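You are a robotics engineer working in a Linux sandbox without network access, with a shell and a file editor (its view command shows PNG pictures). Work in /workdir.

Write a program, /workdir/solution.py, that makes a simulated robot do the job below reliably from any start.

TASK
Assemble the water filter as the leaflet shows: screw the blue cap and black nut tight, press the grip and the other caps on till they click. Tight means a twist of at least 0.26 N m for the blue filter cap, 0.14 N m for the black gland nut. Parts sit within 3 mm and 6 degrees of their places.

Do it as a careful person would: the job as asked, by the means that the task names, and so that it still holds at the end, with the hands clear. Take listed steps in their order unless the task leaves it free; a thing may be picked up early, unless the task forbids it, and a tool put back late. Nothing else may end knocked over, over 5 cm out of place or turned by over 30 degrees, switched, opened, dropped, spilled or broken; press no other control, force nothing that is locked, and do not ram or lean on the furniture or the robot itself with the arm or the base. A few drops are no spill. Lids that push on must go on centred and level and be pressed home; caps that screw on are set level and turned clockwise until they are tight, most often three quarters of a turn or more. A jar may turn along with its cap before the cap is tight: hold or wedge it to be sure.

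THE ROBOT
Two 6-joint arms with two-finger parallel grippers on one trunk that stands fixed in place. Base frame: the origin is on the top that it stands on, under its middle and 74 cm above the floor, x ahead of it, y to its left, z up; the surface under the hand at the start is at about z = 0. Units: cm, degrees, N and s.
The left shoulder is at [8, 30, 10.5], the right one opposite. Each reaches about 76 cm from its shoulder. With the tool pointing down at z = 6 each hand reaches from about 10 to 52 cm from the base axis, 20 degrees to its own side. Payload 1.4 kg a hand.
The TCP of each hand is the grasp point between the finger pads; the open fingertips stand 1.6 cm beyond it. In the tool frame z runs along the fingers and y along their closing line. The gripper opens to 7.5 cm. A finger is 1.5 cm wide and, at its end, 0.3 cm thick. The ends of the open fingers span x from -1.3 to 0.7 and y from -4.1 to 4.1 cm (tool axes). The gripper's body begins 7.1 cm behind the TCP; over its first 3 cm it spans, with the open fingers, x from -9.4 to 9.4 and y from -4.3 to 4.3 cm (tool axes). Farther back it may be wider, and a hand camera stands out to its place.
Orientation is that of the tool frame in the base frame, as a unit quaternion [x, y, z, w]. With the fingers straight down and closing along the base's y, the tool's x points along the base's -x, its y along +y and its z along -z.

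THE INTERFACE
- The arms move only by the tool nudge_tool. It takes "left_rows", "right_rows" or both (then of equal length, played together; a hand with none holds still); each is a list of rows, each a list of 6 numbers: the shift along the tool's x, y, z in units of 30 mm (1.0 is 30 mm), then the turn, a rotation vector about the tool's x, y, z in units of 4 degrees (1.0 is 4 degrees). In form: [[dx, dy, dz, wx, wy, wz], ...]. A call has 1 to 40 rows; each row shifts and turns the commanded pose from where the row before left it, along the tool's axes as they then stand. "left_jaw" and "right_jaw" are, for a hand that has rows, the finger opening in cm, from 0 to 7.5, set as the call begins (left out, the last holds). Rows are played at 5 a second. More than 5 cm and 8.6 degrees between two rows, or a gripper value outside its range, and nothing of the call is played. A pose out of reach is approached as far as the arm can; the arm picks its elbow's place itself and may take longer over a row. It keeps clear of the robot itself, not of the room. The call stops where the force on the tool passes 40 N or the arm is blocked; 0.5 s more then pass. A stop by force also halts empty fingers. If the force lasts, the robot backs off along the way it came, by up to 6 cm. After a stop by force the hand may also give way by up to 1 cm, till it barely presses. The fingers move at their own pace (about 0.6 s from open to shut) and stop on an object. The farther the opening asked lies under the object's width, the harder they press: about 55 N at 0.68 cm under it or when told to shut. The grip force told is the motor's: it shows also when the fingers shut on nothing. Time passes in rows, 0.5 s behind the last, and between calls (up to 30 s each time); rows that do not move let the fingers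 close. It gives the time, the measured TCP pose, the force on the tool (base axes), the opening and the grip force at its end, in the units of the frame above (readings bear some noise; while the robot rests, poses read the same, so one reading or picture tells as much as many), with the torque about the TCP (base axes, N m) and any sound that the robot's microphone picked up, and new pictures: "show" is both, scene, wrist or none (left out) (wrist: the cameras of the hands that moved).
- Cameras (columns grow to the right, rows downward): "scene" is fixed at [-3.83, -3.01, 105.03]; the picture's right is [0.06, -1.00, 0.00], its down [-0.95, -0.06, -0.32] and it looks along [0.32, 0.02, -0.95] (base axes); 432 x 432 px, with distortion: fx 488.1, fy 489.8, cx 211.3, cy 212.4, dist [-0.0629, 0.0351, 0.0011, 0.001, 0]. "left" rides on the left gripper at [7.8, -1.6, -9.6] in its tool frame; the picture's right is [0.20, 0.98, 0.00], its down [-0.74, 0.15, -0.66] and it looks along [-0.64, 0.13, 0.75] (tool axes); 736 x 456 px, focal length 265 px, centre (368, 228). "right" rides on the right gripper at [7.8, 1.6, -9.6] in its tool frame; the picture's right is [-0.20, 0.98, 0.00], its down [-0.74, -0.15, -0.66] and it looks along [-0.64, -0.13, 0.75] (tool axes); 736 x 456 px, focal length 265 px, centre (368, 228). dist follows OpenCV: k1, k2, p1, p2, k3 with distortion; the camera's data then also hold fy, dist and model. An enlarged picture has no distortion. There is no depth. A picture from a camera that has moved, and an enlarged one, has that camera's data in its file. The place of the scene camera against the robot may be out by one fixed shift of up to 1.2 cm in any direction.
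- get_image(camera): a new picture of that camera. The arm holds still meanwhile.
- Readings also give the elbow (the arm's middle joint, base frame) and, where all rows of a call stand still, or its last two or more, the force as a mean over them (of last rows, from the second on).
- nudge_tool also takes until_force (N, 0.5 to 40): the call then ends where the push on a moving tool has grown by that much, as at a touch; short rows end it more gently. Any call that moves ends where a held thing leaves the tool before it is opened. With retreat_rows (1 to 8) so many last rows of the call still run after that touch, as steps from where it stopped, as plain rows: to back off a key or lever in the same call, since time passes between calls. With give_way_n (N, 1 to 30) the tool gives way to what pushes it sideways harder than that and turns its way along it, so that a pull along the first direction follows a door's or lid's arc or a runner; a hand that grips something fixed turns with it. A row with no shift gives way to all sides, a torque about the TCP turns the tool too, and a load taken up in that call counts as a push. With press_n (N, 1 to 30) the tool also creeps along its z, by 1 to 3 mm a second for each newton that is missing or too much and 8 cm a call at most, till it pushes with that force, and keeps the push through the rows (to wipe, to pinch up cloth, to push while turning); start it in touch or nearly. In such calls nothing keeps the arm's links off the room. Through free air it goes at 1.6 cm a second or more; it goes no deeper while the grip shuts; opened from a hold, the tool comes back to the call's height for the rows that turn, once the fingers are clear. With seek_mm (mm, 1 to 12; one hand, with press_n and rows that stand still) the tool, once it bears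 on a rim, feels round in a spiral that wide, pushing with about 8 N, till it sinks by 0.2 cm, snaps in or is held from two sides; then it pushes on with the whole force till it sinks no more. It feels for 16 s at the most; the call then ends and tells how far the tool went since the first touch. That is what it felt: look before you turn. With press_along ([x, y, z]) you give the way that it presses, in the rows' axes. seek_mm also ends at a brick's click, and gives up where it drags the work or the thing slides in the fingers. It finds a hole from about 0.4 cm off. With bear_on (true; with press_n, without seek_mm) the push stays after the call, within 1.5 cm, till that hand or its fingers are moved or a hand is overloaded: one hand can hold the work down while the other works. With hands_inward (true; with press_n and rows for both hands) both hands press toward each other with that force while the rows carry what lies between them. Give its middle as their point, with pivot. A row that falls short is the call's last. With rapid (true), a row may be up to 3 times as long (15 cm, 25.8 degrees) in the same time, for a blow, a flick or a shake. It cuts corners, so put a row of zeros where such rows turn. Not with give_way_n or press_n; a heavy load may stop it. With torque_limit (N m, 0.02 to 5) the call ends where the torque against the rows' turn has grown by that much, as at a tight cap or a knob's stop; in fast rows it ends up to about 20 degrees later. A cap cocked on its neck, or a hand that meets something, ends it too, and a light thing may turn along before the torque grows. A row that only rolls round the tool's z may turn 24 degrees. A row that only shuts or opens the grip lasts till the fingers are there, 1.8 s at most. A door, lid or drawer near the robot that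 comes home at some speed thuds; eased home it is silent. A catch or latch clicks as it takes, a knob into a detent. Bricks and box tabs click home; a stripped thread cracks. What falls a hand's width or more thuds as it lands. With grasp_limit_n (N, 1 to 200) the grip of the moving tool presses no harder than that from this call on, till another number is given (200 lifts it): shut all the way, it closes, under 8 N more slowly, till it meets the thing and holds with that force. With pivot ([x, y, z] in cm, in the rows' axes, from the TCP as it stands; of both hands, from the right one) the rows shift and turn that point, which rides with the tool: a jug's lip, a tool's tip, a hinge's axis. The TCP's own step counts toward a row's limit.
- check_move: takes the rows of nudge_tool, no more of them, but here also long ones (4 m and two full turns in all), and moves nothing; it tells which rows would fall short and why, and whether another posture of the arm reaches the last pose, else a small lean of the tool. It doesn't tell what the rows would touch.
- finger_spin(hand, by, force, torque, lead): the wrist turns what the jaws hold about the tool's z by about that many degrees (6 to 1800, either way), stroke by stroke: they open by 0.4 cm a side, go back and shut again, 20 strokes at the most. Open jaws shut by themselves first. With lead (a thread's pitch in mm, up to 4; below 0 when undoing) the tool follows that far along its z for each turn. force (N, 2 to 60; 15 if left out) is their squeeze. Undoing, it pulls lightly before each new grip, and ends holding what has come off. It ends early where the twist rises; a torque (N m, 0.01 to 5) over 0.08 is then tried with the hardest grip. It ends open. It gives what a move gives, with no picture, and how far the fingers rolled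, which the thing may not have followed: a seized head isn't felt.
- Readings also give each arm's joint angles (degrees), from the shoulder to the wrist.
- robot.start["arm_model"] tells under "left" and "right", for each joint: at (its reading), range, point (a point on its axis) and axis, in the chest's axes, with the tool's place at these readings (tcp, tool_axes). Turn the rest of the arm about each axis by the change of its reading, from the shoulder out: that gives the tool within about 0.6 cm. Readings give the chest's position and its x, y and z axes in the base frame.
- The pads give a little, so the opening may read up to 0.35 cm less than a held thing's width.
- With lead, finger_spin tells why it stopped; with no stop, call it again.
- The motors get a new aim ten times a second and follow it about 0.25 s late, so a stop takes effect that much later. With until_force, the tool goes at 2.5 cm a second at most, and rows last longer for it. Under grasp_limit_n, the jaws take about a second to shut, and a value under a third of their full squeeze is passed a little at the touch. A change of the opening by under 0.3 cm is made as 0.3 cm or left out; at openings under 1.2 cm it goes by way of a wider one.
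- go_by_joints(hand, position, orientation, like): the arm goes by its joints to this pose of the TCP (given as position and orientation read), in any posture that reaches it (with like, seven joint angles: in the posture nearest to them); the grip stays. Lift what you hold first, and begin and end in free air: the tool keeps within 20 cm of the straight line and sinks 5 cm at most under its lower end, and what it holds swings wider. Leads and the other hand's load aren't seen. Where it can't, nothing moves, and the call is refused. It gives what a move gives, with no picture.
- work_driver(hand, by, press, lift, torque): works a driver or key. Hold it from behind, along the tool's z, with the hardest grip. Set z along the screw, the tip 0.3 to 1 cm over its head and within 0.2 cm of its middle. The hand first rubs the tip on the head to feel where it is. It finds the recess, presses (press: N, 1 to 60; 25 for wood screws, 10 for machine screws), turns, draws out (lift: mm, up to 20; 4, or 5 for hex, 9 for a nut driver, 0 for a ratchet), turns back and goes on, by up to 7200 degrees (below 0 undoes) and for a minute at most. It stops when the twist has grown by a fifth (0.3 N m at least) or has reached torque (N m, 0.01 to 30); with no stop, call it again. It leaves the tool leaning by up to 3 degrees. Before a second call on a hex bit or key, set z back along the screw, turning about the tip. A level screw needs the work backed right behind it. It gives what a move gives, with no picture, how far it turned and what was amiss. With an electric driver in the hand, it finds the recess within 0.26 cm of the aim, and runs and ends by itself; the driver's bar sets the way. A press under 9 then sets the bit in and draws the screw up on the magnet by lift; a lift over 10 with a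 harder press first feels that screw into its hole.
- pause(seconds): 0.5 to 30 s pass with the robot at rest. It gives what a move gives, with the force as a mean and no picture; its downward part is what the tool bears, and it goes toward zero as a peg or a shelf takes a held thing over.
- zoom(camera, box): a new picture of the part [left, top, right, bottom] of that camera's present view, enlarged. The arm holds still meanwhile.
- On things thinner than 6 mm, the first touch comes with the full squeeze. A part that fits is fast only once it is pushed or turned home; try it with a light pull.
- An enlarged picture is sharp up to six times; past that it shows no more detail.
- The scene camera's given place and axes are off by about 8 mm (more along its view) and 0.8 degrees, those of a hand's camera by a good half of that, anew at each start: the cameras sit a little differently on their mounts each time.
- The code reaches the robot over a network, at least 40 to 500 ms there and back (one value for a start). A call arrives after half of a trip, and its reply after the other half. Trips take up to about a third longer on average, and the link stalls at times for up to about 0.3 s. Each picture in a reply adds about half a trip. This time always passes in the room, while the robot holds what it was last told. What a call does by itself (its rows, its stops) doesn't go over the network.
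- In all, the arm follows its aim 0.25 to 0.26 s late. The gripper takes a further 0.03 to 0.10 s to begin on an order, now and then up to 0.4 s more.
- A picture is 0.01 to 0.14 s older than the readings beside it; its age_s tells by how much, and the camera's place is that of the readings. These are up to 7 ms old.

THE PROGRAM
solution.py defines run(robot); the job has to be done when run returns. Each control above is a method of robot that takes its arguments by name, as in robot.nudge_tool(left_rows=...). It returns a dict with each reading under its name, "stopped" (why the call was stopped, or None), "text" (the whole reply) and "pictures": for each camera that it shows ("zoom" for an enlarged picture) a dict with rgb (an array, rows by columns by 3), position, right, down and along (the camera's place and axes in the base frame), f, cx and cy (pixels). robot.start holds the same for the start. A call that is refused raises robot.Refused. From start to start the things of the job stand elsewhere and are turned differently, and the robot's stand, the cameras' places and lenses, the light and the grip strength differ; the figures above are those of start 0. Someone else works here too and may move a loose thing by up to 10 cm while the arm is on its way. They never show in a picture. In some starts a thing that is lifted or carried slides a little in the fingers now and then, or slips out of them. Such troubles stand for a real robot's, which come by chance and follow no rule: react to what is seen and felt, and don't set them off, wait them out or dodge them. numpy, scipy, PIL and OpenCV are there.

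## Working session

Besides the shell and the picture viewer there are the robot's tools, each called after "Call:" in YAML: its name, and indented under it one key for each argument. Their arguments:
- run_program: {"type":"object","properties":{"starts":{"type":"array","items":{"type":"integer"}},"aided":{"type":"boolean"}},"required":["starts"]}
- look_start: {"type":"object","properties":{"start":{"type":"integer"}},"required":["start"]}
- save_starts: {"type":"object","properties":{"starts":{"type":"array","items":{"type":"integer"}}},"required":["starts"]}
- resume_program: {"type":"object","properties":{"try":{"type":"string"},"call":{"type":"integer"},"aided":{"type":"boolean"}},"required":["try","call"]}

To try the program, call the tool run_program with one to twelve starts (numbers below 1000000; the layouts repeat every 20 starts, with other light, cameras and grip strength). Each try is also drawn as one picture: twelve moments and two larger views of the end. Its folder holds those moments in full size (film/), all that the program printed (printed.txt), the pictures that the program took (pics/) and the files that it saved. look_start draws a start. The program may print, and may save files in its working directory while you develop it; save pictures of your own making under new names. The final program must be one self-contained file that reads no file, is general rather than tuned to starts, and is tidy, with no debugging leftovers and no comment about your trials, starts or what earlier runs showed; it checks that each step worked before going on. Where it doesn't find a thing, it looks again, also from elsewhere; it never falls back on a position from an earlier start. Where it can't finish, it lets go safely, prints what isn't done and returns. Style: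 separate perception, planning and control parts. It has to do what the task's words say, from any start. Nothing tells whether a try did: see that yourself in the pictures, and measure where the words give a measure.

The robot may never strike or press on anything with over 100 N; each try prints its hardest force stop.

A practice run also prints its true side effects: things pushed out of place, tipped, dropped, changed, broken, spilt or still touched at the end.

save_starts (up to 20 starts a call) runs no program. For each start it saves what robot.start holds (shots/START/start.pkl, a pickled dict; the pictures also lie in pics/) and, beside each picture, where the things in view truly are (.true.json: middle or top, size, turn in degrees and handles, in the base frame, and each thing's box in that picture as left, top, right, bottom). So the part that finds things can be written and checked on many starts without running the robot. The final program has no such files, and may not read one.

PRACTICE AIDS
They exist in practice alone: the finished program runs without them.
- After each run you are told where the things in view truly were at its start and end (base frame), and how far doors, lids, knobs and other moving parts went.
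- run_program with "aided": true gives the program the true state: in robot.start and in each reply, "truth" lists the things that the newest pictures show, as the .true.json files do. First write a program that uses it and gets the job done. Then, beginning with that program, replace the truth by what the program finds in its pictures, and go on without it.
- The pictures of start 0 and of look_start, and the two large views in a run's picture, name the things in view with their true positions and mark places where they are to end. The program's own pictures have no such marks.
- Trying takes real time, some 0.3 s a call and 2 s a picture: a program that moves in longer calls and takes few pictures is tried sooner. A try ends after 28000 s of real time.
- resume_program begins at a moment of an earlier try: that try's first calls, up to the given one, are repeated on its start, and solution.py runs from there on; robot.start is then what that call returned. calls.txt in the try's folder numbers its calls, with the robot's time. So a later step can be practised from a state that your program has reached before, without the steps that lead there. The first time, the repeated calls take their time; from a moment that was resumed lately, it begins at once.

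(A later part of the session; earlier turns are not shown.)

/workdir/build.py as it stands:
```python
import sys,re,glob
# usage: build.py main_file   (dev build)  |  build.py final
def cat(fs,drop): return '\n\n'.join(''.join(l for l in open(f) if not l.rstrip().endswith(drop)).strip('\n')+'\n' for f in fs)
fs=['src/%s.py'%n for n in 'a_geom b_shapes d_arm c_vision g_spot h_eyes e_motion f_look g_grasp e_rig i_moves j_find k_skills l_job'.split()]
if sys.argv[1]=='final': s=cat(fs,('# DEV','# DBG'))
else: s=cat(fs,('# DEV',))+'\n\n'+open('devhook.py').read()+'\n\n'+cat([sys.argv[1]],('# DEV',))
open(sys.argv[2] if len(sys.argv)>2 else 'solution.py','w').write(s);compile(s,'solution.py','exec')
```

Call:
run_program:
  starts: [602,606,700,701,702,705,707,710,715,716,717,719]

```text
start 602: the program ran to its end; ended at 918 s after 524 calls; force stops 0; side effects: none; picture: runs/032_start602/film.png
truly, at the start (base frame, cm): cream ceramic cartridge middle [50.5, -14.2, 4.6], turned -153.0 degrees; black carbon core middle [42.8, -37.0, 6.4], turned -90.0 degrees; red gasket middle [30.8, -28.0, 2.6], turned -90.0 degrees; mesh strainer middle [45.0, 21.2, 3.4], turned -116.0 degrees; pump piston middle [42.8, 6.0, 7.1], turned -90.0 degrees; blue filter cap middle [29.5, -40.8, 4.6], turned 5.0 degrees; orange dust cap middle [23.5, -43.7, 1.0], turned -153.0 degrees; yellow inlet cap middle [37.0, 28.8, 3.6], turned 96.0 degrees; black gland nut middle [21.7, 1.5, 0.9], turned 70.0 degrees; red palm grip middle [24.6, 23.1, 1.9], turned 33.0 degrees; green hiking shorts middle [22.9, -79.3, 3.3], its own corners (two of the hem, then the upper outer ends) [[18.1, -78.3, 0.1], [18.7, -90.0, 0.1], [29.6, -91.4, 0.5], [32.2, -76.5, 0.3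]], the middle of its top edge [25.0, -86.9, 0.1], 19% lying open; filter pump body middle [33.8, -11.0, 6.3], turned -90.0 degrees; water filter board middle [36.8, -11.0, 1.8], turned -90.0 degrees
truly, at the end (base frame, cm): pump piston middle [33.8, -9.1, 10.4], turned 119.0 degrees; blue filter cap middle [33.8, -16.5, 13.1], turned 33.0 degrees; orange dust cap middle [33.8, -16.5, 15.7], turned 154.0 degrees; yellow inlet cap middle [33.8, -3.9, 7.4], turned 125.0 degrees; black gland nut middle [33.8, -9.1, 10.9], turned -1.0 degrees; red palm grip middle [33.7, -9.1, 16.0], turned -86.0 degrees; filter pump body middle [33.8, -10.9, 6.3], turned -90.0 degrees; water filter board middle [36.8, -11.0, 1.8], turned -90.0 degrees; water filter leaflet middle [64.3, -11.0, 13.3], turned -90.0 degrees
gasket: the gasket doesn't sit in its place
gasket: the gasket doesn't sit in its place
orange cap: the orange cap isn't seen where it was
The water filter is assembled.

start 606: the program ran to its end; ended at 1018 s after 587 calls; force stops 0; side effects: none; picture: runs/032_start606/film.png
truly, at the start (base frame, cm): cream ceramic cartridge middle [50.2, -6.5, 4.6], turned 47.0 degrees; black carbon core middle [42.8, -37.0, 6.4], turned -90.0 degrees; red gasket middle [30.8, -28.0, 2.6], turned -90.0 degrees; mesh strainer middle [30.5, 30.4, 3.4], turned -125.0 degrees; steel valve ball middle [29.8, 5.0, 3.1], turned -90.0 degrees; pump piston middle [42.8, 6.0, 7.1], turned -90.0 degrees; blue filter cap middle [21.2, -22.2, 3.1], turned 114.0 degrees; orange dust cap middle [48.4, -44.6, 1.0], turned 77.0 degrees; yellow inlet cap middle [51.8, 17.7, 2.1], turned 53.0 degrees; black gland nut middle [24.9, 2.4, 1.7], turned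 -170.0 degrees; red palm grip middle [41.5, 28.9, 2.7], turned 138.0 degrees; filter pump body middle [33.8, -11.0, 6.3], turned -90.0 degrees; water filter board middle [36.8, -11.0, 1.8], turned -90.0 degrees; water filter leaflet middle [64.3, -11.0, 13.3], turned -90.0 degrees
truly, at the end (base frame, cm): pump piston middle [33.9, -9.2, 10.4], turned 141.0 degrees; blue filter cap middle [33.8, -16.6, 13.1], turned -15.0 degrees; orange dust cap middle [33.8, -16.6, 15.7], turned 114.0 degrees; yellow inlet cap middle [33.8, -4.0, 7.4], turned -37.0 degrees; black gland nut middle [33.8, -9.2, 10.9], turned 46.0 degrees; red palm grip middle [33.9, -9.2, 16.0], turned 77.0 degrees; filter pump body middle [33.8, -11.0, 6.3], turned -90.0 degrees; water filter board middle [36.8, -11.0, 1.8], turned -90.0 degrees; water filter leaflet middle [64.3, -11.0, 13.3], turned -90.0 degrees
gasket: the gasket doesn't sit in its place
gasket: the gasket doesn't sit in its place
strainer: the strainer isn't seen where it was
The water filter is assembled.

start 700: the program ran to its end; ended at 957 s after 570 calls; force stops 0; side effects: none; picture: runs/032_start700/film.png
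truly, at the start (base frame, cm): cream ceramic cartridge middle [49.4, -0.1, 4.6], turned -33.0 degrees; black carbon core middle [42.8, -32.0, 6.4], turned -90.0 degrees; red gasket middle [30.8, -23.0, 2.6], turned -90.0 degrees; mesh strainer middle [22.3, 26.1, 1.9], turned 99.0 degrees; steel valve ball middle [29.8, 10.0, 3.1], turned -90.0 degrees; pump piston middle [42.8, 11.0, 7.1], turned -90.0 degrees; blue filter cap middle [22.6, -22.1, 3.1], turned -160.0 degrees; orange dust cap middle [52.7, -30.5, 1.0], turned 100.0 degrees; yellow inlet cap middle [40.1, 34.0, 3.6], turned -39.0 degrees; black gland nut middle [50.8, 31.3, 0.9], turned -83.0 degrees; red palm grip middle [48.6, 20.2, 2.0], turned -18.0 degrees; filter pump body middle [33.8, -6.0, 6.3], turned -90.0 degrees; water filter board middle [36.8, -6.0, 1.8], turned -90.0 degrees; water filter leaflet middle [63.6, -6.2, 13.3], turned -89.0 degrees
truly, at the end (base frame, cm): pump piston middle [33.8, -4.2, 10.4], turned 174.0 degrees; blue filter cap middle [33.8, -11.7, 13.1], turned 61.0 degrees; orange dust cap middle [33.8, -11.7, 15.7], turned 121.0 degrees; yellow inlet cap middle [33.8, 0.9, 7.4], turned -179.0 degrees; black gland nut middle [33.8, -4.3, 10.9], turned -101.0 degrees; red palm grip middle [33.8, -4.1, 16.0], turned -93.0 degrees; filter pump body middle [33.8, -6.1, 6.3], turned -90.0 degrees; water filter board middle [36.8, -6.0, 1.8], turned -90.0 degrees; water filter leaflet middle [63.6, -6.2, 13.3], turned -89.0 degrees
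gasket: the gasket doesn't sit in its place
gasket: the gasket doesn't sit in its place
blue cap: the blue cap isn't seen where it was
The water filter is assembled.

start 701: the program ran to its end; ended at 964 s after 523 calls; force stops 0; side effects: none; picture: runs/032_start701/film.png
truly, at the start (base frame, cm): cream ceramic cartridge middle [38.4, -14.5, 6.1], turned -30.0 degrees; black carbon core middle [42.8, -27.0, 6.4], turned -90.0 degrees; red gasket middle [30.8, -18.0, 2.6], turned -90.0 degrees; mesh strainer middle [23.0, 13.2, 1.9], turned 7.0 degrees; steel valve ball middle [29.8, 15.0, 3.1], turned -90.0 degrees; pump piston middle [42.8, 16.0, 7.1], turned -90.0 degrees; blue filter cap middle [20.8, -18.7, 3.1], turned 159.0 degrees; orange dust cap middle [46.8, -32.9, 2.5], turned 134.0 degrees; yellow inlet cap middle [28.6, 35.2, 3.6], turned 121.0 degrees; black gland nut middle [27.0, 27.8, 2.4], turned 47.0 degrees; red palm grip middle [46.2, 23.9, 2.7], turned -68.0 degrees; filter pump body middle [33.8, -1.0, 6.3], turned -90.0 degrees; water filter leaflet middle [60.6, -7.3, 13.3], turned -87.0 degrees; water filter board middle [36.8, -1.0, 1.8], turned -90.0 degrees; green hiking shorts middle [22.9, -69.3, 3.3], its own corners (two of the hem, then the upper outer ends) [[18.1, -68.3, 0.1], [18.7, -80.0, 0.1], [29.6, -81.4, 0.5], [32.2, -66.5, 0.3]], the middle of its top edge [25.0, -76.9, 0.1], 19% lying open
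truly, at the end (base frame, cm): pump piston middle [33.8, 0.9, 10.4], turned 95.0 degrees; blue filter cap middle [33.8, -6.6, 13.1], turned -116.0 degrees; orange dust cap middle [33.8, -6.6, 15.7], turned -178.0 degrees; yellow inlet cap middle [33.8, 6.0, 7.4], turned 120.0 degrees; black gland nut middle [33.8, 0.8, 10.9], turned 82.0 degrees; red palm grip middle [33.8, 0.9, 16.0], turned -77.0 degrees; filter pump body middle [33.8, -1.0, 6.3], turned -90.0 degrees; water filter board middle [36.8, -1.0, 1.8], turned -90.0 degrees; water filter leaflet middle [60.6, -7.3, 13.3], turned -87.0 degrees
The water filter is assembled.

start 702: the program ran to its end; ended at 889 s after 497 calls; force stops 0; side effects: none; picture: runs/032_start702/film.png
truly, at the start (base frame, cm): cream ceramic cartridge middle [50.5, -14.2, 4.6], turned -153.0 degrees; black carbon core middle [42.8, -37.0, 6.4], turned -90.0 degrees; red gasket middle [30.8, -28.0, 2.6], turned -90.0 degrees; mesh strainer middle [45.0, 21.2, 3.4], turned -116.0 degrees; steel valve ball middle [29.8, 5.0, 3.1], turned -90.0 degrees; pump piston middle [42.8, 6.0, 7.1], turned -90.0 degrees; blue filter cap middle [29.5, -40.8, 4.6], turned 5.0 degrees; orange dust cap middle [23.5, -43.7, 1.0], turned -153.0 degrees; yellow inlet cap middle [37.0, 28.8, 3.6], turned 96.0 degrees; black gland nut middle [21.7, 1.5, 0.9], turned 70.0 degrees; red palm grip middle [24.6, 23.1, 1.9], turned 33.0 degrees; green hiking shorts middle [22.9, -79.3, 3.3], its own corners (two of the hem, then the upper outer ends) [[18.1, -78.3, 0.1], [18.7, -90.0, 0.1], [29.6, -91.4, 0.5], [32.2, -76.5, 0.3]], the middle of its top edge [25.0, -86.9, 0.1], 19% lying open; filter pump body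 middle [33.8, -11.0, 6.3], turned -90.0 degrees; water filter board middle [36.8, -11.0, 1.8], turned -90.0 degrees
truly, at the end (base frame, cm): pump piston middle [33.8, -9.2, 10.4], turned -138.0 degrees; blue filter cap middle [33.8, -16.5, 13.1], turned -3.0 degrees; orange dust cap middle [33.8, -16.5, 15.7], turned -173.0 degrees; yellow inlet cap middle [33.9, -3.9, 7.4], turned 16.0 degrees; black gland nut middle [33.8, -9.1, 10.9], turned 10.0 degrees; red palm grip middle [33.7, -9.2, 16.0], turned -104.0 degrees; filter pump body middle [33.8, -10.9, 6.3], turned -90.0 degrees; water filter board middle [36.8, -11.0, 1.8], turned -90.0 degrees; water filter leaflet middle [64.3, -11.0, 13.3], turned -90.0 degrees
yellow cap: the yellow cap isn't seen where it was
The water filter is assembled.

start 705: the program ran to its end; ended at 875 s after 531 calls; force stops 0; side effects: none; picture: runs/032_start705/film.png
truly, at the start (base frame, cm): cream ceramic cartridge middle [46.4, -7.2, 6.1], turned 119.0 degrees; black carbon core middle [42.8, -42.0, 6.4], turned -90.0 degrees; red gasket middle [30.8, -33.0, 2.6], turned -90.0 degrees; mesh strainer middle [29.7, -3.4, 3.4], turned -162.0 degrees; steel valve ball middle [29.8, 0.0, 3.1], turned -90.0 degrees; pump piston middle [42.8, 1.0, 7.1], turned -90.0 degrees; blue filter cap middle [22.4, -22.2, 3.1], turned 30.0 degrees; orange dust cap middle [32.2, -57.2, 2.5], turned -136.0 degrees; yellow inlet cap middle [22.7, 1.7, 2.1], turned -17.0 degrees; black gland nut middle [46.4, 24.6, 2.4], turned -7.0 degrees; red palm grip middle [52.4, 10.4, 1.2], turned 160.0 degrees; filter pump body middle [33.8, -16.0, 6.3], turned -90.0 degrees; water filter board middle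 [36.8, -16.0, 1.8], turned -90.0 degrees; water filter leaflet middle [63.9, -15.8, 13.3], turned -93.0 degrees
truly, at the end (base frame, cm): pump piston middle [33.8, -14.3, 10.4], turned -168.0 degrees; blue filter cap middle [33.8, -21.6, 13.1], turned 41.0 degrees; orange dust cap middle [33.8, -21.6, 15.7], turned -67.0 degrees; yellow inlet cap middle [33.8, -9.0, 7.4], turned -107.0 degrees; black gland nut middle [33.8, -14.2, 10.9], turned -52.0 degrees; red palm grip middle [33.7, -14.3, 16.0], turned 117.0 degrees; filter pump body middle [33.8, -16.0, 6.3], turned -90.0 degrees; water filter board middle [36.8, -16.0, 1.8], turned -90.0 degrees; water filter leaflet middle [63.9, -15.8, 13.3], turned -93.0 degrees
red grip: the red grip isn't seen where it was
The water filter is assembled.

start 707: the program ran to its end; ended at 1070 s after 582 calls; force stops 0; side effects: none; picture: runs/032_start707/film.png
truly, at the start (base frame, cm): cream ceramic cartridge middle [42.5, 0.6, 6.1], turned 24.0 degrees; black carbon core middle [42.8, -27.0, 6.4], turned -90.0 degrees; red gasket middle [30.8, -18.0, 2.6], turned -90.0 degrees; mesh strainer middle [38.8, 42.2, 3.4], turned -23.0 degrees; pump piston middle [42.8, 16.0, 7.1], turned -90.0 degrees; blue filter cap middle [20.5, -21.8, 3.1], turned -9.0 degrees; orange dust cap middle [48.3, -29.2, 1.0], turned 178.0 degrees; yellow inlet cap middle [53.6, 34.6, 1.6], turned -85.0 degrees; black gland nut middle [31.8, 37.6, 2.4], turned 30.0 degrees; red palm grip middle [45.2, 41.4, 2.7], turned 136.0 degrees; filter pump body middle [33.8, -1.0, 6.3], turned -90.0 degrees; water filter board middle [36.8, -1.0, 1.8], turned -90.0 degrees; water filter leaflet middle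 [58.5, 1.5, 13.3], turned -90.0 degrees; green hiking shorts middle [22.9, -69.3, 3.3], its own corners (two of the hem, then the upper outer ends) [[18.1, -68.3, 0.1], [18.7, -80.0, 0.1], [29.6, -81.4, 0.5], [32.2, -66.5, 0.3]], the middle of its top edge [25.0, -76.9, 0.1], 19% lying open
truly, at the end (base frame, cm): pump piston middle [33.8, 0.9, 10.4], turned 158.0 degrees; blue filter cap middle [33.8, -6.6, 13.1], turned -117.0 degrees; orange dust cap middle [33.8, -6.6, 15.7], turned 77.0 degrees; yellow inlet cap middle [33.8, 6.0, 7.4], turned 174.0 degrees; black gland nut middle [33.8, 0.8, 10.9], turned -31.0 degrees; red palm grip middle [33.9, 1.0, 16.0], turned 16.0 degrees; filter pump body middle [33.8, -1.0, 6.3], turned -90.0 degrees; water filter board middle [36.8, -1.0, 1.8], turned -90.0 degrees; water filter leaflet middle [58.5, 1.5, 13.3], turned -90.0 degrees
The water filter is assembled.

start 710: the program ran to its end; ended at 904 s after 549 calls; force stops 0; side effects: none; picture: runs/032_start710/film.png
truly, at the start (base frame, cm): cream ceramic cartridge middle [40.6, -10.3, 6.1], turned 2.0 degrees; black carbon core middle [37.8, -37.0, 6.4], turned -90.0 degrees; red gasket middle [25.8, -28.0, 2.6], turned -90.0 degrees; mesh strainer middle [29.3, 13.3, 3.4], turned -90.0 degrees; steel valve ball middle [24.8, 5.0, 3.1], turned -90.0 degrees; pump piston middle [37.8, 6.0, 7.1], turned -90.0 degrees; blue filter cap middle [18.5, -36.6, 3.8], turned -167.0 degrees; orange dust cap middle [47.3, -41.0, 1.0], turned -70.0 degrees; yellow inlet cap middle [22.3, 18.9, 3.6], turned -86.0 degrees; black gland nut middle [39.6, 32.2, 2.4], turned 68.0 degrees; red palm grip middle [41.4, 11.8, 2.7],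 turned -108.0 degrees; filter pump body middle [28.8, -11.0, 6.3], turned -90.0 degrees; water filter board middle [31.8, -11.0, 1.8], turned -90.0 degrees; water filter leaflet middle [55.7, -9.8, 13.3], turned -91.0 degrees
truly, at the end (base frame, cm): pump piston middle [28.9, -9.1, 10.4], turned -141.0 degrees; blue filter cap middle [28.9, -16.5, 13.1], turned -178.0 degrees; orange dust cap middle [28.9, -16.5, 15.7], turned 144.0 degrees; yellow inlet cap middle [28.9, -3.9, 7.4], turned -66.0 degrees; black gland nut middle [28.9, -9.1, 10.9], turned -68.0 degrees; red palm grip middle [28.9, -9.1, 16.0], turned -137.0 degrees; filter pump body middle [28.9, -10.9, 6.3], turned -90.0 degrees; water filter board middle [31.8, -11.0, 1.8], turned -90.0 degrees; water filter leaflet middle [55.7, -9.8, 13.3], turned -91.0 degrees
The water filter is assembled.

start 715: the program ran to its end; ended at 975 s after 548 calls; force stops 0; side effects: none; picture: runs/032_start715/film.png
truly, at the start (base frame, cm): cream ceramic cartridge middle [40.3, -24.3, 6.1], turned -73.0 degrees; black carbon core middle [42.8, -37.0, 6.4], turned -90.0 degrees; red gasket middle [30.8, -28.0, 2.6], turned -90.0 degrees; mesh strainer middle [28.7, 31.3, 3.4], turned -120.0 degrees; pump piston middle [42.8, 6.0, 7.1], turned -90.0 degrees; blue filter cap middle [16.5, -41.9, 2.7], turned 48.0 degrees; orange dust cap middle [34.6, -35.1, 2.5], turned -101.0 degrees; yellow inlet cap middle [34.1, 27.2, 3.6], turned -26.0 degrees; black gland nut middle [52.3, 13.9, 0.9], turned -23.0 degrees; red palm grip middle [44.2, 31.3, 2.7], turned -148.0 degrees; filter pump body middle [33.8, -11.0, 6.3], turned -90.0 degrees; water filter board middle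 [36.8, -11.0, 1.8], turned -90.0 degrees; water filter leaflet middle [62.7, -12.6, 13.3], turned -85.0 degrees
truly, at the end (base frame, cm): pump piston middle [33.8, -9.3, 10.4], turned 158.0 degrees; blue filter cap middle [33.8, -16.6, 13.1], turned -75.0 degrees; orange dust cap middle [33.8, -16.6, 15.7], turned -21.0 degrees; yellow inlet cap middle [33.8, -4.0, 7.4], turned 174.0 degrees; black gland nut middle [33.8, -9.2, 10.9], turned -23.0 degrees; red palm grip middle [33.7, -9.2, 16.0], turned 60.0 degrees; filter pump body middle [33.8, -11.0, 6.3], turned -90.0 degrees; water filter board middle [36.8, -11.0, 1.8], turned -90.0 degrees; water filter leaflet middle [62.7, -12.6, 13.3], turned -85.0 degrees
The water filter is assembled.

start 716: the program ran to its end; ended at 900 s after 520 calls; force stops 0; side effects: none; picture: runs/032_start716/film.png
truly, at the start (base frame, cm): cream ceramic cartridge middle [38.4, -26.6, 6.1], turned 177.0 degrees; black carbon core middle [42.8, -37.0, 6.4], turned -90.0 degrees; red gasket middle [30.8, -28.0, 2.6], turned -90.0 degrees; mesh strainer middle [41.2, 29.3, 3.4], turned 41.0 degrees; steel valve ball middle [29.8, 5.0, 3.1], turned -90.0 degrees; pump piston middle [42.8, 6.0, 7.1], turned -90.0 degrees; blue filter cap middle [27.8, -36.2, 4.6], turned -90.0 degrees; orange dust cap middle [29.7, -51.3, 2.5], turned 57.0 degrees; yellow inlet cap middle [49.3, 12.0, 2.1], turned -162.0 degrees; black gland nut middle [24.8, 5.3, 1.7], turned 17.0 degrees; red palm grip middle [25.1, 23.7, 2.0], turned -154.0 degrees; filter pump body middle [33.8, -11.0, 6.3], turned -90.0 degrees; water filter board middle [36.8, -11.0, 1.8], turned -90.0 degrees; water filter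 leaflet middle [63.0, -14.0, 13.3], turned -87.0 degrees
truly, at the end (base frame, cm): pump piston middle [33.9, -9.1, 10.4], turned 122.0 degrees; blue filter cap middle [33.8, -16.6, 13.1], turned -63.0 degrees; orange dust cap middle [33.8, -16.6, 15.7], turned 136.0 degrees; yellow inlet cap middle [33.9, -4.0, 7.4], turned 128.0 degrees; black gland nut middle [33.8, -9.2, 10.9], turned -47.0 degrees; red palm grip middle [33.8, -9.1, 16.0], turned 69.0 degrees; filter pump body middle [33.8, -11.0, 6.3], turned -90.0 degrees; water filter board middle [36.8, -11.0, 1.8], turned -90.0 degrees; water filter leaflet middle [63.0, -14.0, 13.3], turned -87.0 degrees
black nut: the black nut isn't seen where it was
The water filter is assembled.

start 717: the program ran to its end; ended at 1104 s after 561 calls; force stops 0; side effects: none; picture: runs/032_start717/film.png
truly, at the start (base frame, cm): cream ceramic cartridge middle [50.7, -16.2, 4.6], turned -132.0 degrees; black carbon core middle [42.8, -37.0, 6.4], turned -90.0 degrees; red gasket middle [30.8, -28.0, 2.6], turned -90.0 degrees; mesh strainer middle [50.7, 25.6, 1.9], turned -11.0 degrees; steel valve ball middle [29.8, 5.0, 3.1], turned -90.0 degrees; pump piston middle [42.8, 6.0, 7.1], turned -90.0 degrees; blue filter cap middle [24.4, -39.5, 4.0], turned 86.0 degrees; orange dust cap middle [25.0, -45.6, 1.0], turned 14.0 degrees; yellow inlet cap middle [22.0, 11.5, 2.1], turned 54.0 degrees; black gland nut middle [32.3, 20.7, 2.4], turned 108.0 degrees; red palm grip middle [43.7, 32.3, 2.7], turned 25.0 degrees; green hiking shorts middle [22.9, -79.3, 3.3], its own corners (two of the hem, then the upper outer ends) [[18.1, -78.3, 0.1], [18.7, -90.0, 0.1], [29.6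, -91.4, 0.5], [32.2, -76.5, 0.3]], the middle of its top edge [25.0, -86.9, 0.1], 19% lying open; filter pump body middle [33.8, -11.0, 6.3], turned -90.0 degrees; water filter board middle [36.8, -11.0, 1.8], turned -90.0 degrees
truly, at the end (base frame, cm): pump piston middle [33.9, -9.3, 10.4], turned 158.0 degrees; blue filter cap middle [33.8, -16.6, 13.1], turned -104.0 degrees; orange dust cap middle [33.8, -16.6, 15.7], turned 25.0 degrees; yellow inlet cap middle [33.9, -4.0, 7.4], turned -75.0 degrees; black gland nut middle [33.8, -9.2, 10.9], turned 127.0 degrees; red palm grip middle [33.9, -9.2, 16.0], turned -116.0 degrees; filter pump body middle [33.8, -11.0, 6.3], turned -90.0 degrees; water filter board middle [36.8, -11.0, 1.8], turned -90.0 degrees; water filter leaflet middle [61.4, -16.6, 13.3], turned -89.0 degrees
gasket: the gasket doesn't sit in its place
gasket: the gasket doesn't sit in its place
yellow cap: the yellow cap isn't seen where it was
The water filter is assembled.

start 719: the program ran to its end; ended at 945 s after 574 calls; force stops 0; side effects: none; picture: runs/032_start719/film.png
truly, at the start (base frame, cm): cream ceramic cartridge middle [50.0, 9.5, 4.6], turned 81.0 degrees; black carbon core middle [42.8, -27.0, 6.4], turned -90.0 degrees; red gasket middle [30.8, -18.0, 2.6], turned -90.0 degrees; mesh strainer middle [39.5, 32.5, 3.4], turned -112.0 degrees; pump piston middle [42.8, 16.0, 7.1], turned -90.0 degrees; blue filter cap middle [24.3, -26.2, 4.0], turned 62.0 degrees; orange dust cap middle [30.8, -37.1, 2.5], turned -175.0 degrees; yellow inlet cap middle [31.4, 19.7, 3.6], turned -164.0 degrees; black gland nut middle [51.9, 27.3, 0.9], turned 151.0 degrees; red palm grip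 middle [39.8, 22.3, 2.7], turned -38.0 degrees; filter pump body middle [33.8, -1.0, 6.3], turned -90.0 degrees; water filter board middle [36.8, -1.0, 1.8], turned -90.0 degrees; water filter leaflet middle [64.6, -5.1, 13.3], turned -92.0 degrees; green hiking shorts middle [22.9, -69.3, 3.3], its own corners (two of the hem, then the upper outer ends) [[18.1, -68.3, 0.1], [18.7, -80.0, 0.1], [29.6, -81.4, 0.5], [32.2, -66.5, 0.3]], the middle of its top edge [25.0, -76.9, 0.1], 19% lying open
truly, at the end (base frame, cm): pump piston middle [33.8, 0.7, 10.4], turned 107.0 degrees; blue filter cap middle [33.8, -6.6, 13.1], turned -31.0 degrees; orange dust cap middle [33.8, -6.6, 15.7], turned -156.0 degrees; yellow inlet cap middle [33.8, 6.0, 7.4], turned -144.0 degrees; black gland nut middle [33.8, 0.8, 10.9], turned 131.0 degrees; red palm grip middle [33.7, 0.7, 16.0], turned -121.0 degrees; filter pump body middle [33.8, -1.0, 6.3], turned -90.0 degrees; water filter board middle [36.8, -1.0, 1.8], turned -90.0 degrees; water filter leaflet middle [64.6, -5.1, 13.3], turned -92.0 degrees
gasket: the gasket doesn't sit in its place
gasket: the gasket doesn't sit in its place
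strainer: the strainer isn't seen where it was
The water filter is assembled.
```

```bash
cd /workdir && export OMP_NUM_THREADS=1 OPENBLAS_NUM_THREADS=1 && python build.py final && python chk.py solution.py | grep -v " top$"; wc solution.py; grep -nE "LOG|DBG|SAVE|TROUBLE|truth|open\(|pickle|imwrite" solution.py | head -20; diff -rq src bak/src_032
```

```text
unused run
  2428  15189 123023 solution.py
```

```bash
cd /workdir && sed -n 1,400p solution.py
```

```text
"""Assembles the water filter in the leaflet's order, with two arms and their hand cameras.

Perception fits shapes of the board, the pump body and the parts to the edges in the hands' pictures, and learns from
the same fits how far each arm is from where its motors read it. Planning picks grasps, places to look from and free
paths. Control takes each part, lines it up with its place under both cameras, and presses or screws it home. The job
checks each part before it goes on to the next.
"""
import collections
import contextlib
import itertools
import math
from dataclasses import dataclass

import cv2
import numpy as np
from scipy.linalg import block_diag
from scipy.sparse.csgraph import dijkstra
from scipy.spatial import ConvexHull
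from scipy.spatial.transform import Rotation

# =====================================================================================================================
# GEOMETRY (cm and radians; a pose is a 4 x 4 matrix)
# =====================================================================================================================

X, Y, UP = np.eye(3)
DEG = math.pi / 180


def unit(v):
    v = np.asarray(v, float)
    return v / np.maximum(np.linalg.norm(v, axis=-1, keepdims=True), 1e-12)


def norm(v):
    return float(np.linalg.norm(v))


def angle(a, b):
    return math.acos(float(np.clip(unit(a) @ unit(b), -1, 1)))


def rot(v):
    return cv2.Rodrigues(np.asarray(v, float))[0]


def rotvec(R):
    return Rotation.from_matrix(R).as_rotvec()


def swing(a, b):
    """The shortest turn that takes direction a to direction b, as a rotation vector."""
    axis = np.cross(a, b)
    if norm(axis) < 1e-9:
        axis = np.cross(a, X if abs(unit(a)[0]) < 0.9 else Y)
    return unit(axis) * angle(a, b)


def pose(p=(0, 0, 0), R=None):
    T = np.eye(4)
    T[:3, 3] = p
    if R is not None:
        T[:3, :3] = R
    return T


def aligned(T, foot, axis=UP):
    """The pose of a round part nearest to T that has this foot and axis."""
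    return pose(foot, rot(swing(T[:3, 2], axis)) @ T[:3, :3])


def tilt(T):
    return angle(T[:3, 2], UP)


def inv(T):
    return pose(-T[:3, :3].T @ T[:3, 3], T[:3, :3].T)


def apply(T, points):
    return np.asarray(points, float) @ T[:3, :3].T + T[:3, 3]


def shifted(T, by):
    return pose(T[:3, 3] + by, T[:3, :3])


def twisted(T, twist, about):
    """T shifted by twist[:3] and turned by twist[3:] about a point."""
    R = rot(twist[3:])
    return pose(R @ (T[:3, 3] - about) + about + twist[:3], R @ T[:3, :3])


def twist_between(A, B, about=None):
    """The twist that takes pose A to pose B."""
    about = A[:3, 3] if about is None else about
    return np.r_[apply(B @ inv(A), about) - about, rotvec(B[:3, :3] @ A[:3, :3].T)]


def spread(shift, turn):
    """A covariance of a twist, from standard deviations in cm and degrees."""
    return np.diag(np.r_[np.broadcast_to(shift, 3), np.broadcast_to(turn, 3) * DEG] ** 2)


def frame_change(R):
    return np.kron(np.eye(2), R)


MESH, OTHER, GREEN, WOOD, GREY, DARK, BLUE, RED, ORANGE, YELLOW, CREAM = range(-1, 10)


class Lathe:
    """A solid of revolution about an upright axis, given by its profile [(radius, height), ...].

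    A point of the profile at which it doesn't bend is a seam."""

    def __init__(self, colour, profile, at=(0, 0)):
        self.profile = np.array(profile, float)
        self.colours = np.broadcast_to(colour, len(profile) - 1)
        self.at = np.r_[at, 0.0]
        self.radius = self.profile[:, 0].max()
        self.low, self.high = self.profile[:, 1].min(), self.profile[:, 1].max()
        self.centre = self.at + UP * (self.low + self.high) / 2
        self.bound = math.hypot(self.radius, (self.high - self.low) / 2)

    def hit(self, eye, rays):
        """How far each ray goes till it meets the solid, and the colour there."""
        ex, ey, ez = eye - self.at
        dx, dy, dz = rays.T
        (r0, z0), (r1, z1) = self.profile[:-1].T[:, :, None], self.profile[1:].T[:, :, None]
        flat = np.abs(z1 - z0) < 1e-6
        slope = (r1 - r0) / np.where(flat, 1, z1 - z0)
        ra, rb = r0 + slope * (ez - z0), slope * dz
        a, b, c = dx * dx + dy * dy - rb * rb, ex * dx + ey * dy - ra * rb, ex * ex + ey * ey - ra * ra
        with np.errstate(divide="ignore", invalid="ignore"):
            root = np.sqrt(b * b - a * c)
            both = np.stack([(-b - root) / a, (-b + root) / a])
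            side = np.where((both > 0) & ((ez + both * dz - z0) * (ez + both * dz - z1) <= 0), both, np.inf).min(0)
            s = (z0 - ez) / dz
            r = np.hypot(ex + s * dx, ey + s * dy)
            far = np.where(flat, np.where((s > 0) & ((r - r0) * (r - r1) <= 0), s, np.inf), side)
        return far.min(0), self.colours[far.argmin(0)]

    def edges(self, eye, step):
        """Points and tangents of the circles and side lines, and whether each shows only as an outline."""
        out = []
        e = eye - self.at
        bearing, reach = math.atan2(e[1], e[0]), math.hypot(e[0], e[1])
        along = unit(np.diff(self.profile, axis=0))
        for k, (r, z) in enumerate(self.profile):
            if r > 0 and not (k and k == len(along) and np.allclose(self.profile[0], (r, z))):
                n = int(np.clip(2 * math.pi * r / step, 12, 90))
                a = (np.arange(n) + 0.5) * 2 * math.pi / n + bearing
                smooth = 0 < k < len(along) and 0.8 < along[k - 1] @ along[k] < 0.9999 and self.colours[k - 1] == self.colours[k]
                out.append((np.c_[r * np.cos(a), r * np.sin(a), np.full(n, z)], np.c_[-np.sin(a), np.cos(a), 0 * a],
                            np.full(n, smooth)))
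        for (r0, z0), (r1, z1) in zip(self.profile[:-1], self.profile[1:]):
            apex = r0 + (r1 - r0) * (e[2] - z0) / (z1 - z0) if z1 > z0 + 1e-6 else math.inf
            if abs(apex) < reach:
                n = int(np.clip(math.hypot(r1 - r0, z1 - z0) / step, 1, 40))
                s = (np.arange(n)[:, None] + 0.5) / n
                for sign in (1, -1):
                    a = bearing + sign * math.acos(apex / reach)
                    p0, p1 = (np.array([r * math.cos(a), r * math.sin(a), z]) for r, z in ((r0, z0), (r1, z1)))
                    out.append((p0 + s * (p1 - p0), np.tile(unit(p1 - p0), (n, 1)), np.zeros(n, bool)))
        points, tangents, smooth = (np.concatenate(c) for c in zip(*out))
        return points + self.at, tangents, smooth

    def balls(self, size=0.5):
        """Balls (x, y, z, radius) that line the cylinder that holds the solid."""
        r = self.radius - 0.7 * size
        a = np.linspace(0, 2 * math.pi, max(1, round(4 * r) + 4 * (r > 0.2)), endpoint=False)
        levels = np.linspace(self.low + 0.7 * size, self.high - 0.7 * size, 2 + int((self.high - self.low) / 2.5))
        return np.array([(r * math.cos(b), r * math.sin(b), z, size) for z in levels for b in a])

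    def gap(self, points):
        """Distance to the cylinder that holds the solid (below 0 inside)."""
        q = points - self.centre
        d = np.stack([np.hypot(q[..., 0], q[..., 1]) - self.radius, np.abs(q[..., 2]) - (self.high - self.low) / 2])
        return np.linalg.norm(np.maximum(d, 0), axis=0) + np.minimum(d.max(0), 0)


class Hull:
    """A convex solid, given by its corners."""

    def __init__(self, colour, corners, top=None):
        self.corners = np.array(corners, float)
        self.centre = self.corners.mean(0)
        self.bound = np.linalg.norm(self.corners - self.centre, axis=1).max()
        hull = ConvexHull(self.corners)
        self.planes = np.unique(hull.equations.round(6), axis=0)
        self.colours = np.where(self.planes[:, 2] > 0.99, colour if top is None else top, colour)
        self.lines = []
        for i, (face, neighbours) in enumerate(zip(hull.simplices, hull.neighbors)):
            for k, j in enumerate(neighbours):
                bend = hull.equations[i, :3] @ hull.equations[j, :3]
                if j > i and bend < 0.9999:
                    self.lines.append((*self.corners[np.delete(face, k)], bend > 0.8))

    def hit(self, eye, rays):
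        height = (self.planes[:, :3] @ eye + self.planes[:, 3])[:, None]
        rate = self.planes[:, :3] @ rays.T
        with np.errstate(divide="ignore", invalid="ignore"):
            s = -height / rate
        enter, leave = np.where(rate < 0, s, -np.inf), np.where(rate >= 0, s, np.inf).min(0)
        far = enter.max(0)
        return np.where((far < leave) & (far > 0), far, np.inf), self.colours[enter.argmax(0)]

    def edges(self, eye, step):
        out = []
        for p0, p1, smooth in self.lines:
            n = int(np.clip(norm(p1 - p0) / (1.5 * step), 1, 70))
            out.append((p0 + (np.arange(n)[:, None] + 0.5) / n * (p1 - p0), np.tile(unit(p1 - p0), (n, 1)),
                        np.full(n, smooth)))
        return tuple(np.concatenate(c) for c in zip(*out))

    def gap(self, points):
        return (points @ self.planes[:, :3].T + self.planes[:, 3]).max(-1)


def box(colour, xs, ys, zs, top=None):
    return Hull(colour, [(x, y, z) for x in xs for y in ys for z in zs], top)


class Thing:
    """Solids that move together."""

    def __init__(self, solids, T=None):
        self.solids = solids
        self.T = np.eye(4) if T is None else T

    def at(self, T):
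        return Thing(self.solids, T)

    def gap(self, points):
        local = apply(inv(self.T), points)
        return np.min([solid.gap(local) for solid in self.solids], axis=0)


def cast(things, eye, rays):
    """For each ray: how far it goes, the colour that it meets, and the index of the thing."""
    far, colour, which = np.full(len(rays), np.inf), np.zeros(len(rays), int), np.full(len(rays), -1)
    for k, thing in enumerate(things):
        e, d = apply(inv(thing.T), eye), rays @ thing.T[:3, :3]
        for solid in thing.solids:
            to = solid.centre - e
            near = np.flatnonzero(to @ to - np.maximum(d @ to, 0) ** 2 < solid.bound ** 2 + 1e-6)
            if len(near):
                s, c = solid.hit(e, d[near])
                first = s < far[near]
                far[near[first]], colour[near[first]], which[near[first]] = s[first], c[first], k
    return far, colour, which


# =====================================================================================================================
# SHAPES: the fixtures, the parts and the hand. The work frame has its origin on the table under the pump body's middle.
# =====================================================================================================================

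BOARD_TOP, FLOOR, RIM, INLET_RIM = 1.5, 3.3, 11.0, 6.1
BIG, PUMP, INLET = (0, -5.6), (0, 1.8), (0, 7.0)
CORE_STAND, PISTON_STAND, BALL_STAND, GASKET_STAND, EMPTY_STAND = (9, -26), (9, 17), (-4, 16), (-3, -17), (9, -17)


def socket(inner, outer, low, high, at):
    return Lathe(GREY, [(outer, low), (outer, high - 0.03), (inner + 0.12, high), (inner, high - 0.12), (inner, low)], at)


def nest_side(corners):
    return Hull(WOOD, [(x, y, z) for x, y, top in corners for z in (BOARD_TOP, top)])


NEST = ((4.07, 10.07, 2.9), (3.06, 9.06, 2.9), (2.83, 8.85, 2.5))
BOARD = Thing([box(WOOD, (-7.5, 13.5), (-44, 44), (0, BOARD_TOP), GREEN)]
              + [nest_side([(s * x, t * y, z) for x, y, z in NEST for t in (1, -1)]) for s in (1, -1)]
              + [nest_side([(t * x, s * y, z) for x, y, z in NEST for t in (1, -1)]) for s in (1, -1)]
              + [socket(2.05, 2.6, BOARD_TOP, 2.65, EMPTY_STAND), socket(0.96, 1.5, BOARD_TOP, 3.46, CORE_STAND),
                 socket(1.06, 1.56, BOARD_TOP, 3.02, PISTON_STAND),
                 Lathe(GREY, [(0.66, BOARD_TOP), (0.66, 2.57), (0.3, 2.57)], BALL_STAND)]
              + [box(WOOD, np.add(GASKET_STAND[0], xs), np.add(GASKET_STAND[1], (-2.25, 2.25)), (BOARD_TOP, 2.3))
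                 for xs in ((-1.65, -0.9), (0.9, 1.65))])
BODY = Thing([Hull(GREY, [(s * x, t * y, z) for x, y, z in ((2.78, 8.77, BOARD_TOP), (2.78, 8.77, 3.05), (2.6, 8.6, FLOOR))
                          for s in (1, -1) for t in (1, -1)]),
              box(GREY, (-0.4, 0.4), (-3.1, 0.3), (FLOOR, 8.08)), socket(2.04, 2.55, FLOOR, RIM, BIG),
              socket(1.05, 1.6, FLOOR, RIM, PUMP), socket(1.06, 1.6, FLOOR, INLET_RIM, INLET)])
LEAFLET = Thing([Hull(GREY, [(x, y, z) for x, z in ((0, 0), (15, 26.5), (16, 0)) for y in (-21, 21)])])

# In the base frame: the table, the camera's post, and where a leaflet that hasn't been seen yet may stand.
TABLE = Thing([box(WOOD, (-25, 80), (-95, 75), (-3, 0))])
POST = Thing([box(OTHER, (-10, 6), (-8, 8), (0, 100))])
BACK_OF_TABLE = Thing([Hull(OTHER, [(x, y, z) for x, z in ((43, 0), (53, 27), (80, 27), (80, 0)) for y in (-50, 40)])])


def over_board(point):
    """How far a point lies within the board's outline."""
    return float(np.min((10.5, 44) - np.abs(point[:2] - (3, 0))))


def finger_section(z, thickness):
    back = 1.6 - z
    return [(x, y, z) for x in (0.62, -0.55 - 0.9 * back) for y in (0.041 * back - 0.02, thickness)]


FINGER = [np.array(finger_section(1.6, 0.26) + finger_section(-0.95, 0.66)),
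          np.array(finger_section(-0.95, 0.66) + finger_section(-5.15, 2.35) + finger_section(-5.9, 2.35))]
PALM = box(DARK, (-9.4, 0.9), (-6.3, 6.3), (-10, -5.9))
FINGER_BALLS = [(x, y, z, r) for z, y, r, xs in (
    (1.42, 0.13, 0.2, (0.45, -0.45)), (0.9, 0.2, 0.25, (0.42, -0.3, -0.95)), (0.2, 0.29, 0.3, (0.36, -0.6, -1.5)),
    (-0.7, 0.4, 0.38, (0.28, -1, -2.2)), (-1.8, 0.62, 0.58, (0.1, -1.5, -2.9)), (-3.1, 0.9, 0.85, (-0.1, -2, -3.8)),
    (-4.9, 1.35, 1.3, (-0.4, -3, -5.5)), (-6, 1.35, 1.4, (-8.3,))) for x in xs]


def hand_solids(gap):
    return [Hull(DARK, (piece + (0, gap / 2, 0)) * (1, s, 1)) for s in (1, -1) for piece in FINGER]


def hand_balls(side, gap):
    """Balls (x, y, z, radius) in the tool frame that cover the wrist, the camera and the fingers."""
    y = -1.6 if side == "left" else 1.6
    balls = [(-4.4, 0, z, 3.4) for z in (-18, -14.5, -11)] + [(-8, 0, -10, 2.4)]
    balls += [(8.7, 1.1 * y, -10.7, 2.9), (4.4, 0.7 * y, -11.5, 1.4), (1.2, 0.4 * y, -11.8, 1.4)]
    balls += [(x, y, -7.7, 2.2) for x in (-7.9, -4.4, -0.9) for y in (-3.3, 0, 3.3)]
    return np.array(balls + [(x, s * (gap / 2 + y), z, r) for s in (1, -1) for x, y, z, r in FINGER_BALLS], float)


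def peg(radius, low, high, bevel):
    return [(0, low), (radius - bevel, low), (radius, low + bevel), (radius, high - bevel), (radius - bevel, high), (0, high)]


def spout(colour, radius, low, high):
    return Lathe([colour, colour, colour, GREY],
                 [(radius, low), (radius, high - 0.13), (radius - 0.13, high), (0.27, high), (0, high)])


@dataclass(eq=False)
class Part:
    """A part of the filter. Its own frame has the origin at its foot and z along its axis.

    It is gripped `grip_at` above its foot. Its foot comes in from the side at the height `over`, meets what takes it at
    `entry`, comes to lie at `rest` and ends at `seat`. `onto` is the earlier part that takes it, if the body doesn't."""

    name: str
    colour: int
    solids: list
    grip_at: float
    site: tuple
    over: float
    entry: float
    seat: float
    rest: float = None
    finish: str = "slide"
    onto: object = None
    stand: tuple = None
    wall: float = None      # a ring is held by its wall, which is this thick
    twist: float = None     # N m at which it is tight
    grain: float = 0.0      # pitch of a pattern on its face
    squeeze: float = 200    # N
    mirror: bool = False    # it mirrors the room, so its outline shows only against bare ground
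    wobbles: bool = False   # it may lean in its place
    marks: tuple = None     # heights at which it shows its colour, if not all over
    reversible: bool = False
    shoulder: float = None  # height of the face that can be pushed on, if not its top
    straddle: float = 0.0   # finger opening for that push

    def __post_init__(self):
        self.height, self.radius = max(s.high for s in self.solids), max(s.radius for s in self.solids)
        self.width = self.wall or 2 * max(s.radius for s in self.solids if s.low <= self.grip_at <= s.high)
        self.balls = np.vstack([solid.balls() for solid in self.solids])
        self.corners = np.vstack([solid.balls(0.0)[:, :3] for solid in self.solids])
        self.T = None if self.stand is None else pose(self.stand)
        self.shoulder = self.shoulder or self.height
        self.in_hand, self.last_seen = None, None
        self.upheld = self.stand is not None    # it is in its stand or at its place, not on the board or the table
        self.placed, self.fast, self.turned = False, False, 0.0
        self.misses = []                        # poses of a hand in which it could not be taken or pressed home

    @property
    def done(self):
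        return self.placed and (self.fast or self.finish == "slide")

    def thing(self, T=None):
        return Thing(self.solids, self.T if T is None else T)

    def middle(self, T=None):
        return apply(self.T if T is None else T, UP * self.height / 2)

    def flipped(self, T):
        return T @ pose(UP * self.height, rot(X * math.pi))

    def centred(self, in_hand):
        """Its pose in the tool frame, slid along the fingers' closing line to where the pads must be holding it."""
        y = apply(in_hand, UP * self.grip_at)[1]
        return shifted(in_hand, Y * ((math.copysign(self.radius - self.wall / 2, y) if self.wall else 0) - y))

    def balls_in_hand(self):
        return np.c_[apply(self.in_hand, self.balls[:, :3]), self.balls[:, 3]]


def leaflet_parts():
    """The parts in the leaflet's order."""
    cartridge = Part("cartridge", BLUE, [Lathe(
        [BLUE, BLUE, BLUE, CREAM, BLUE, BLUE, BLUE, BLUE, CREAM, BLUE],
```

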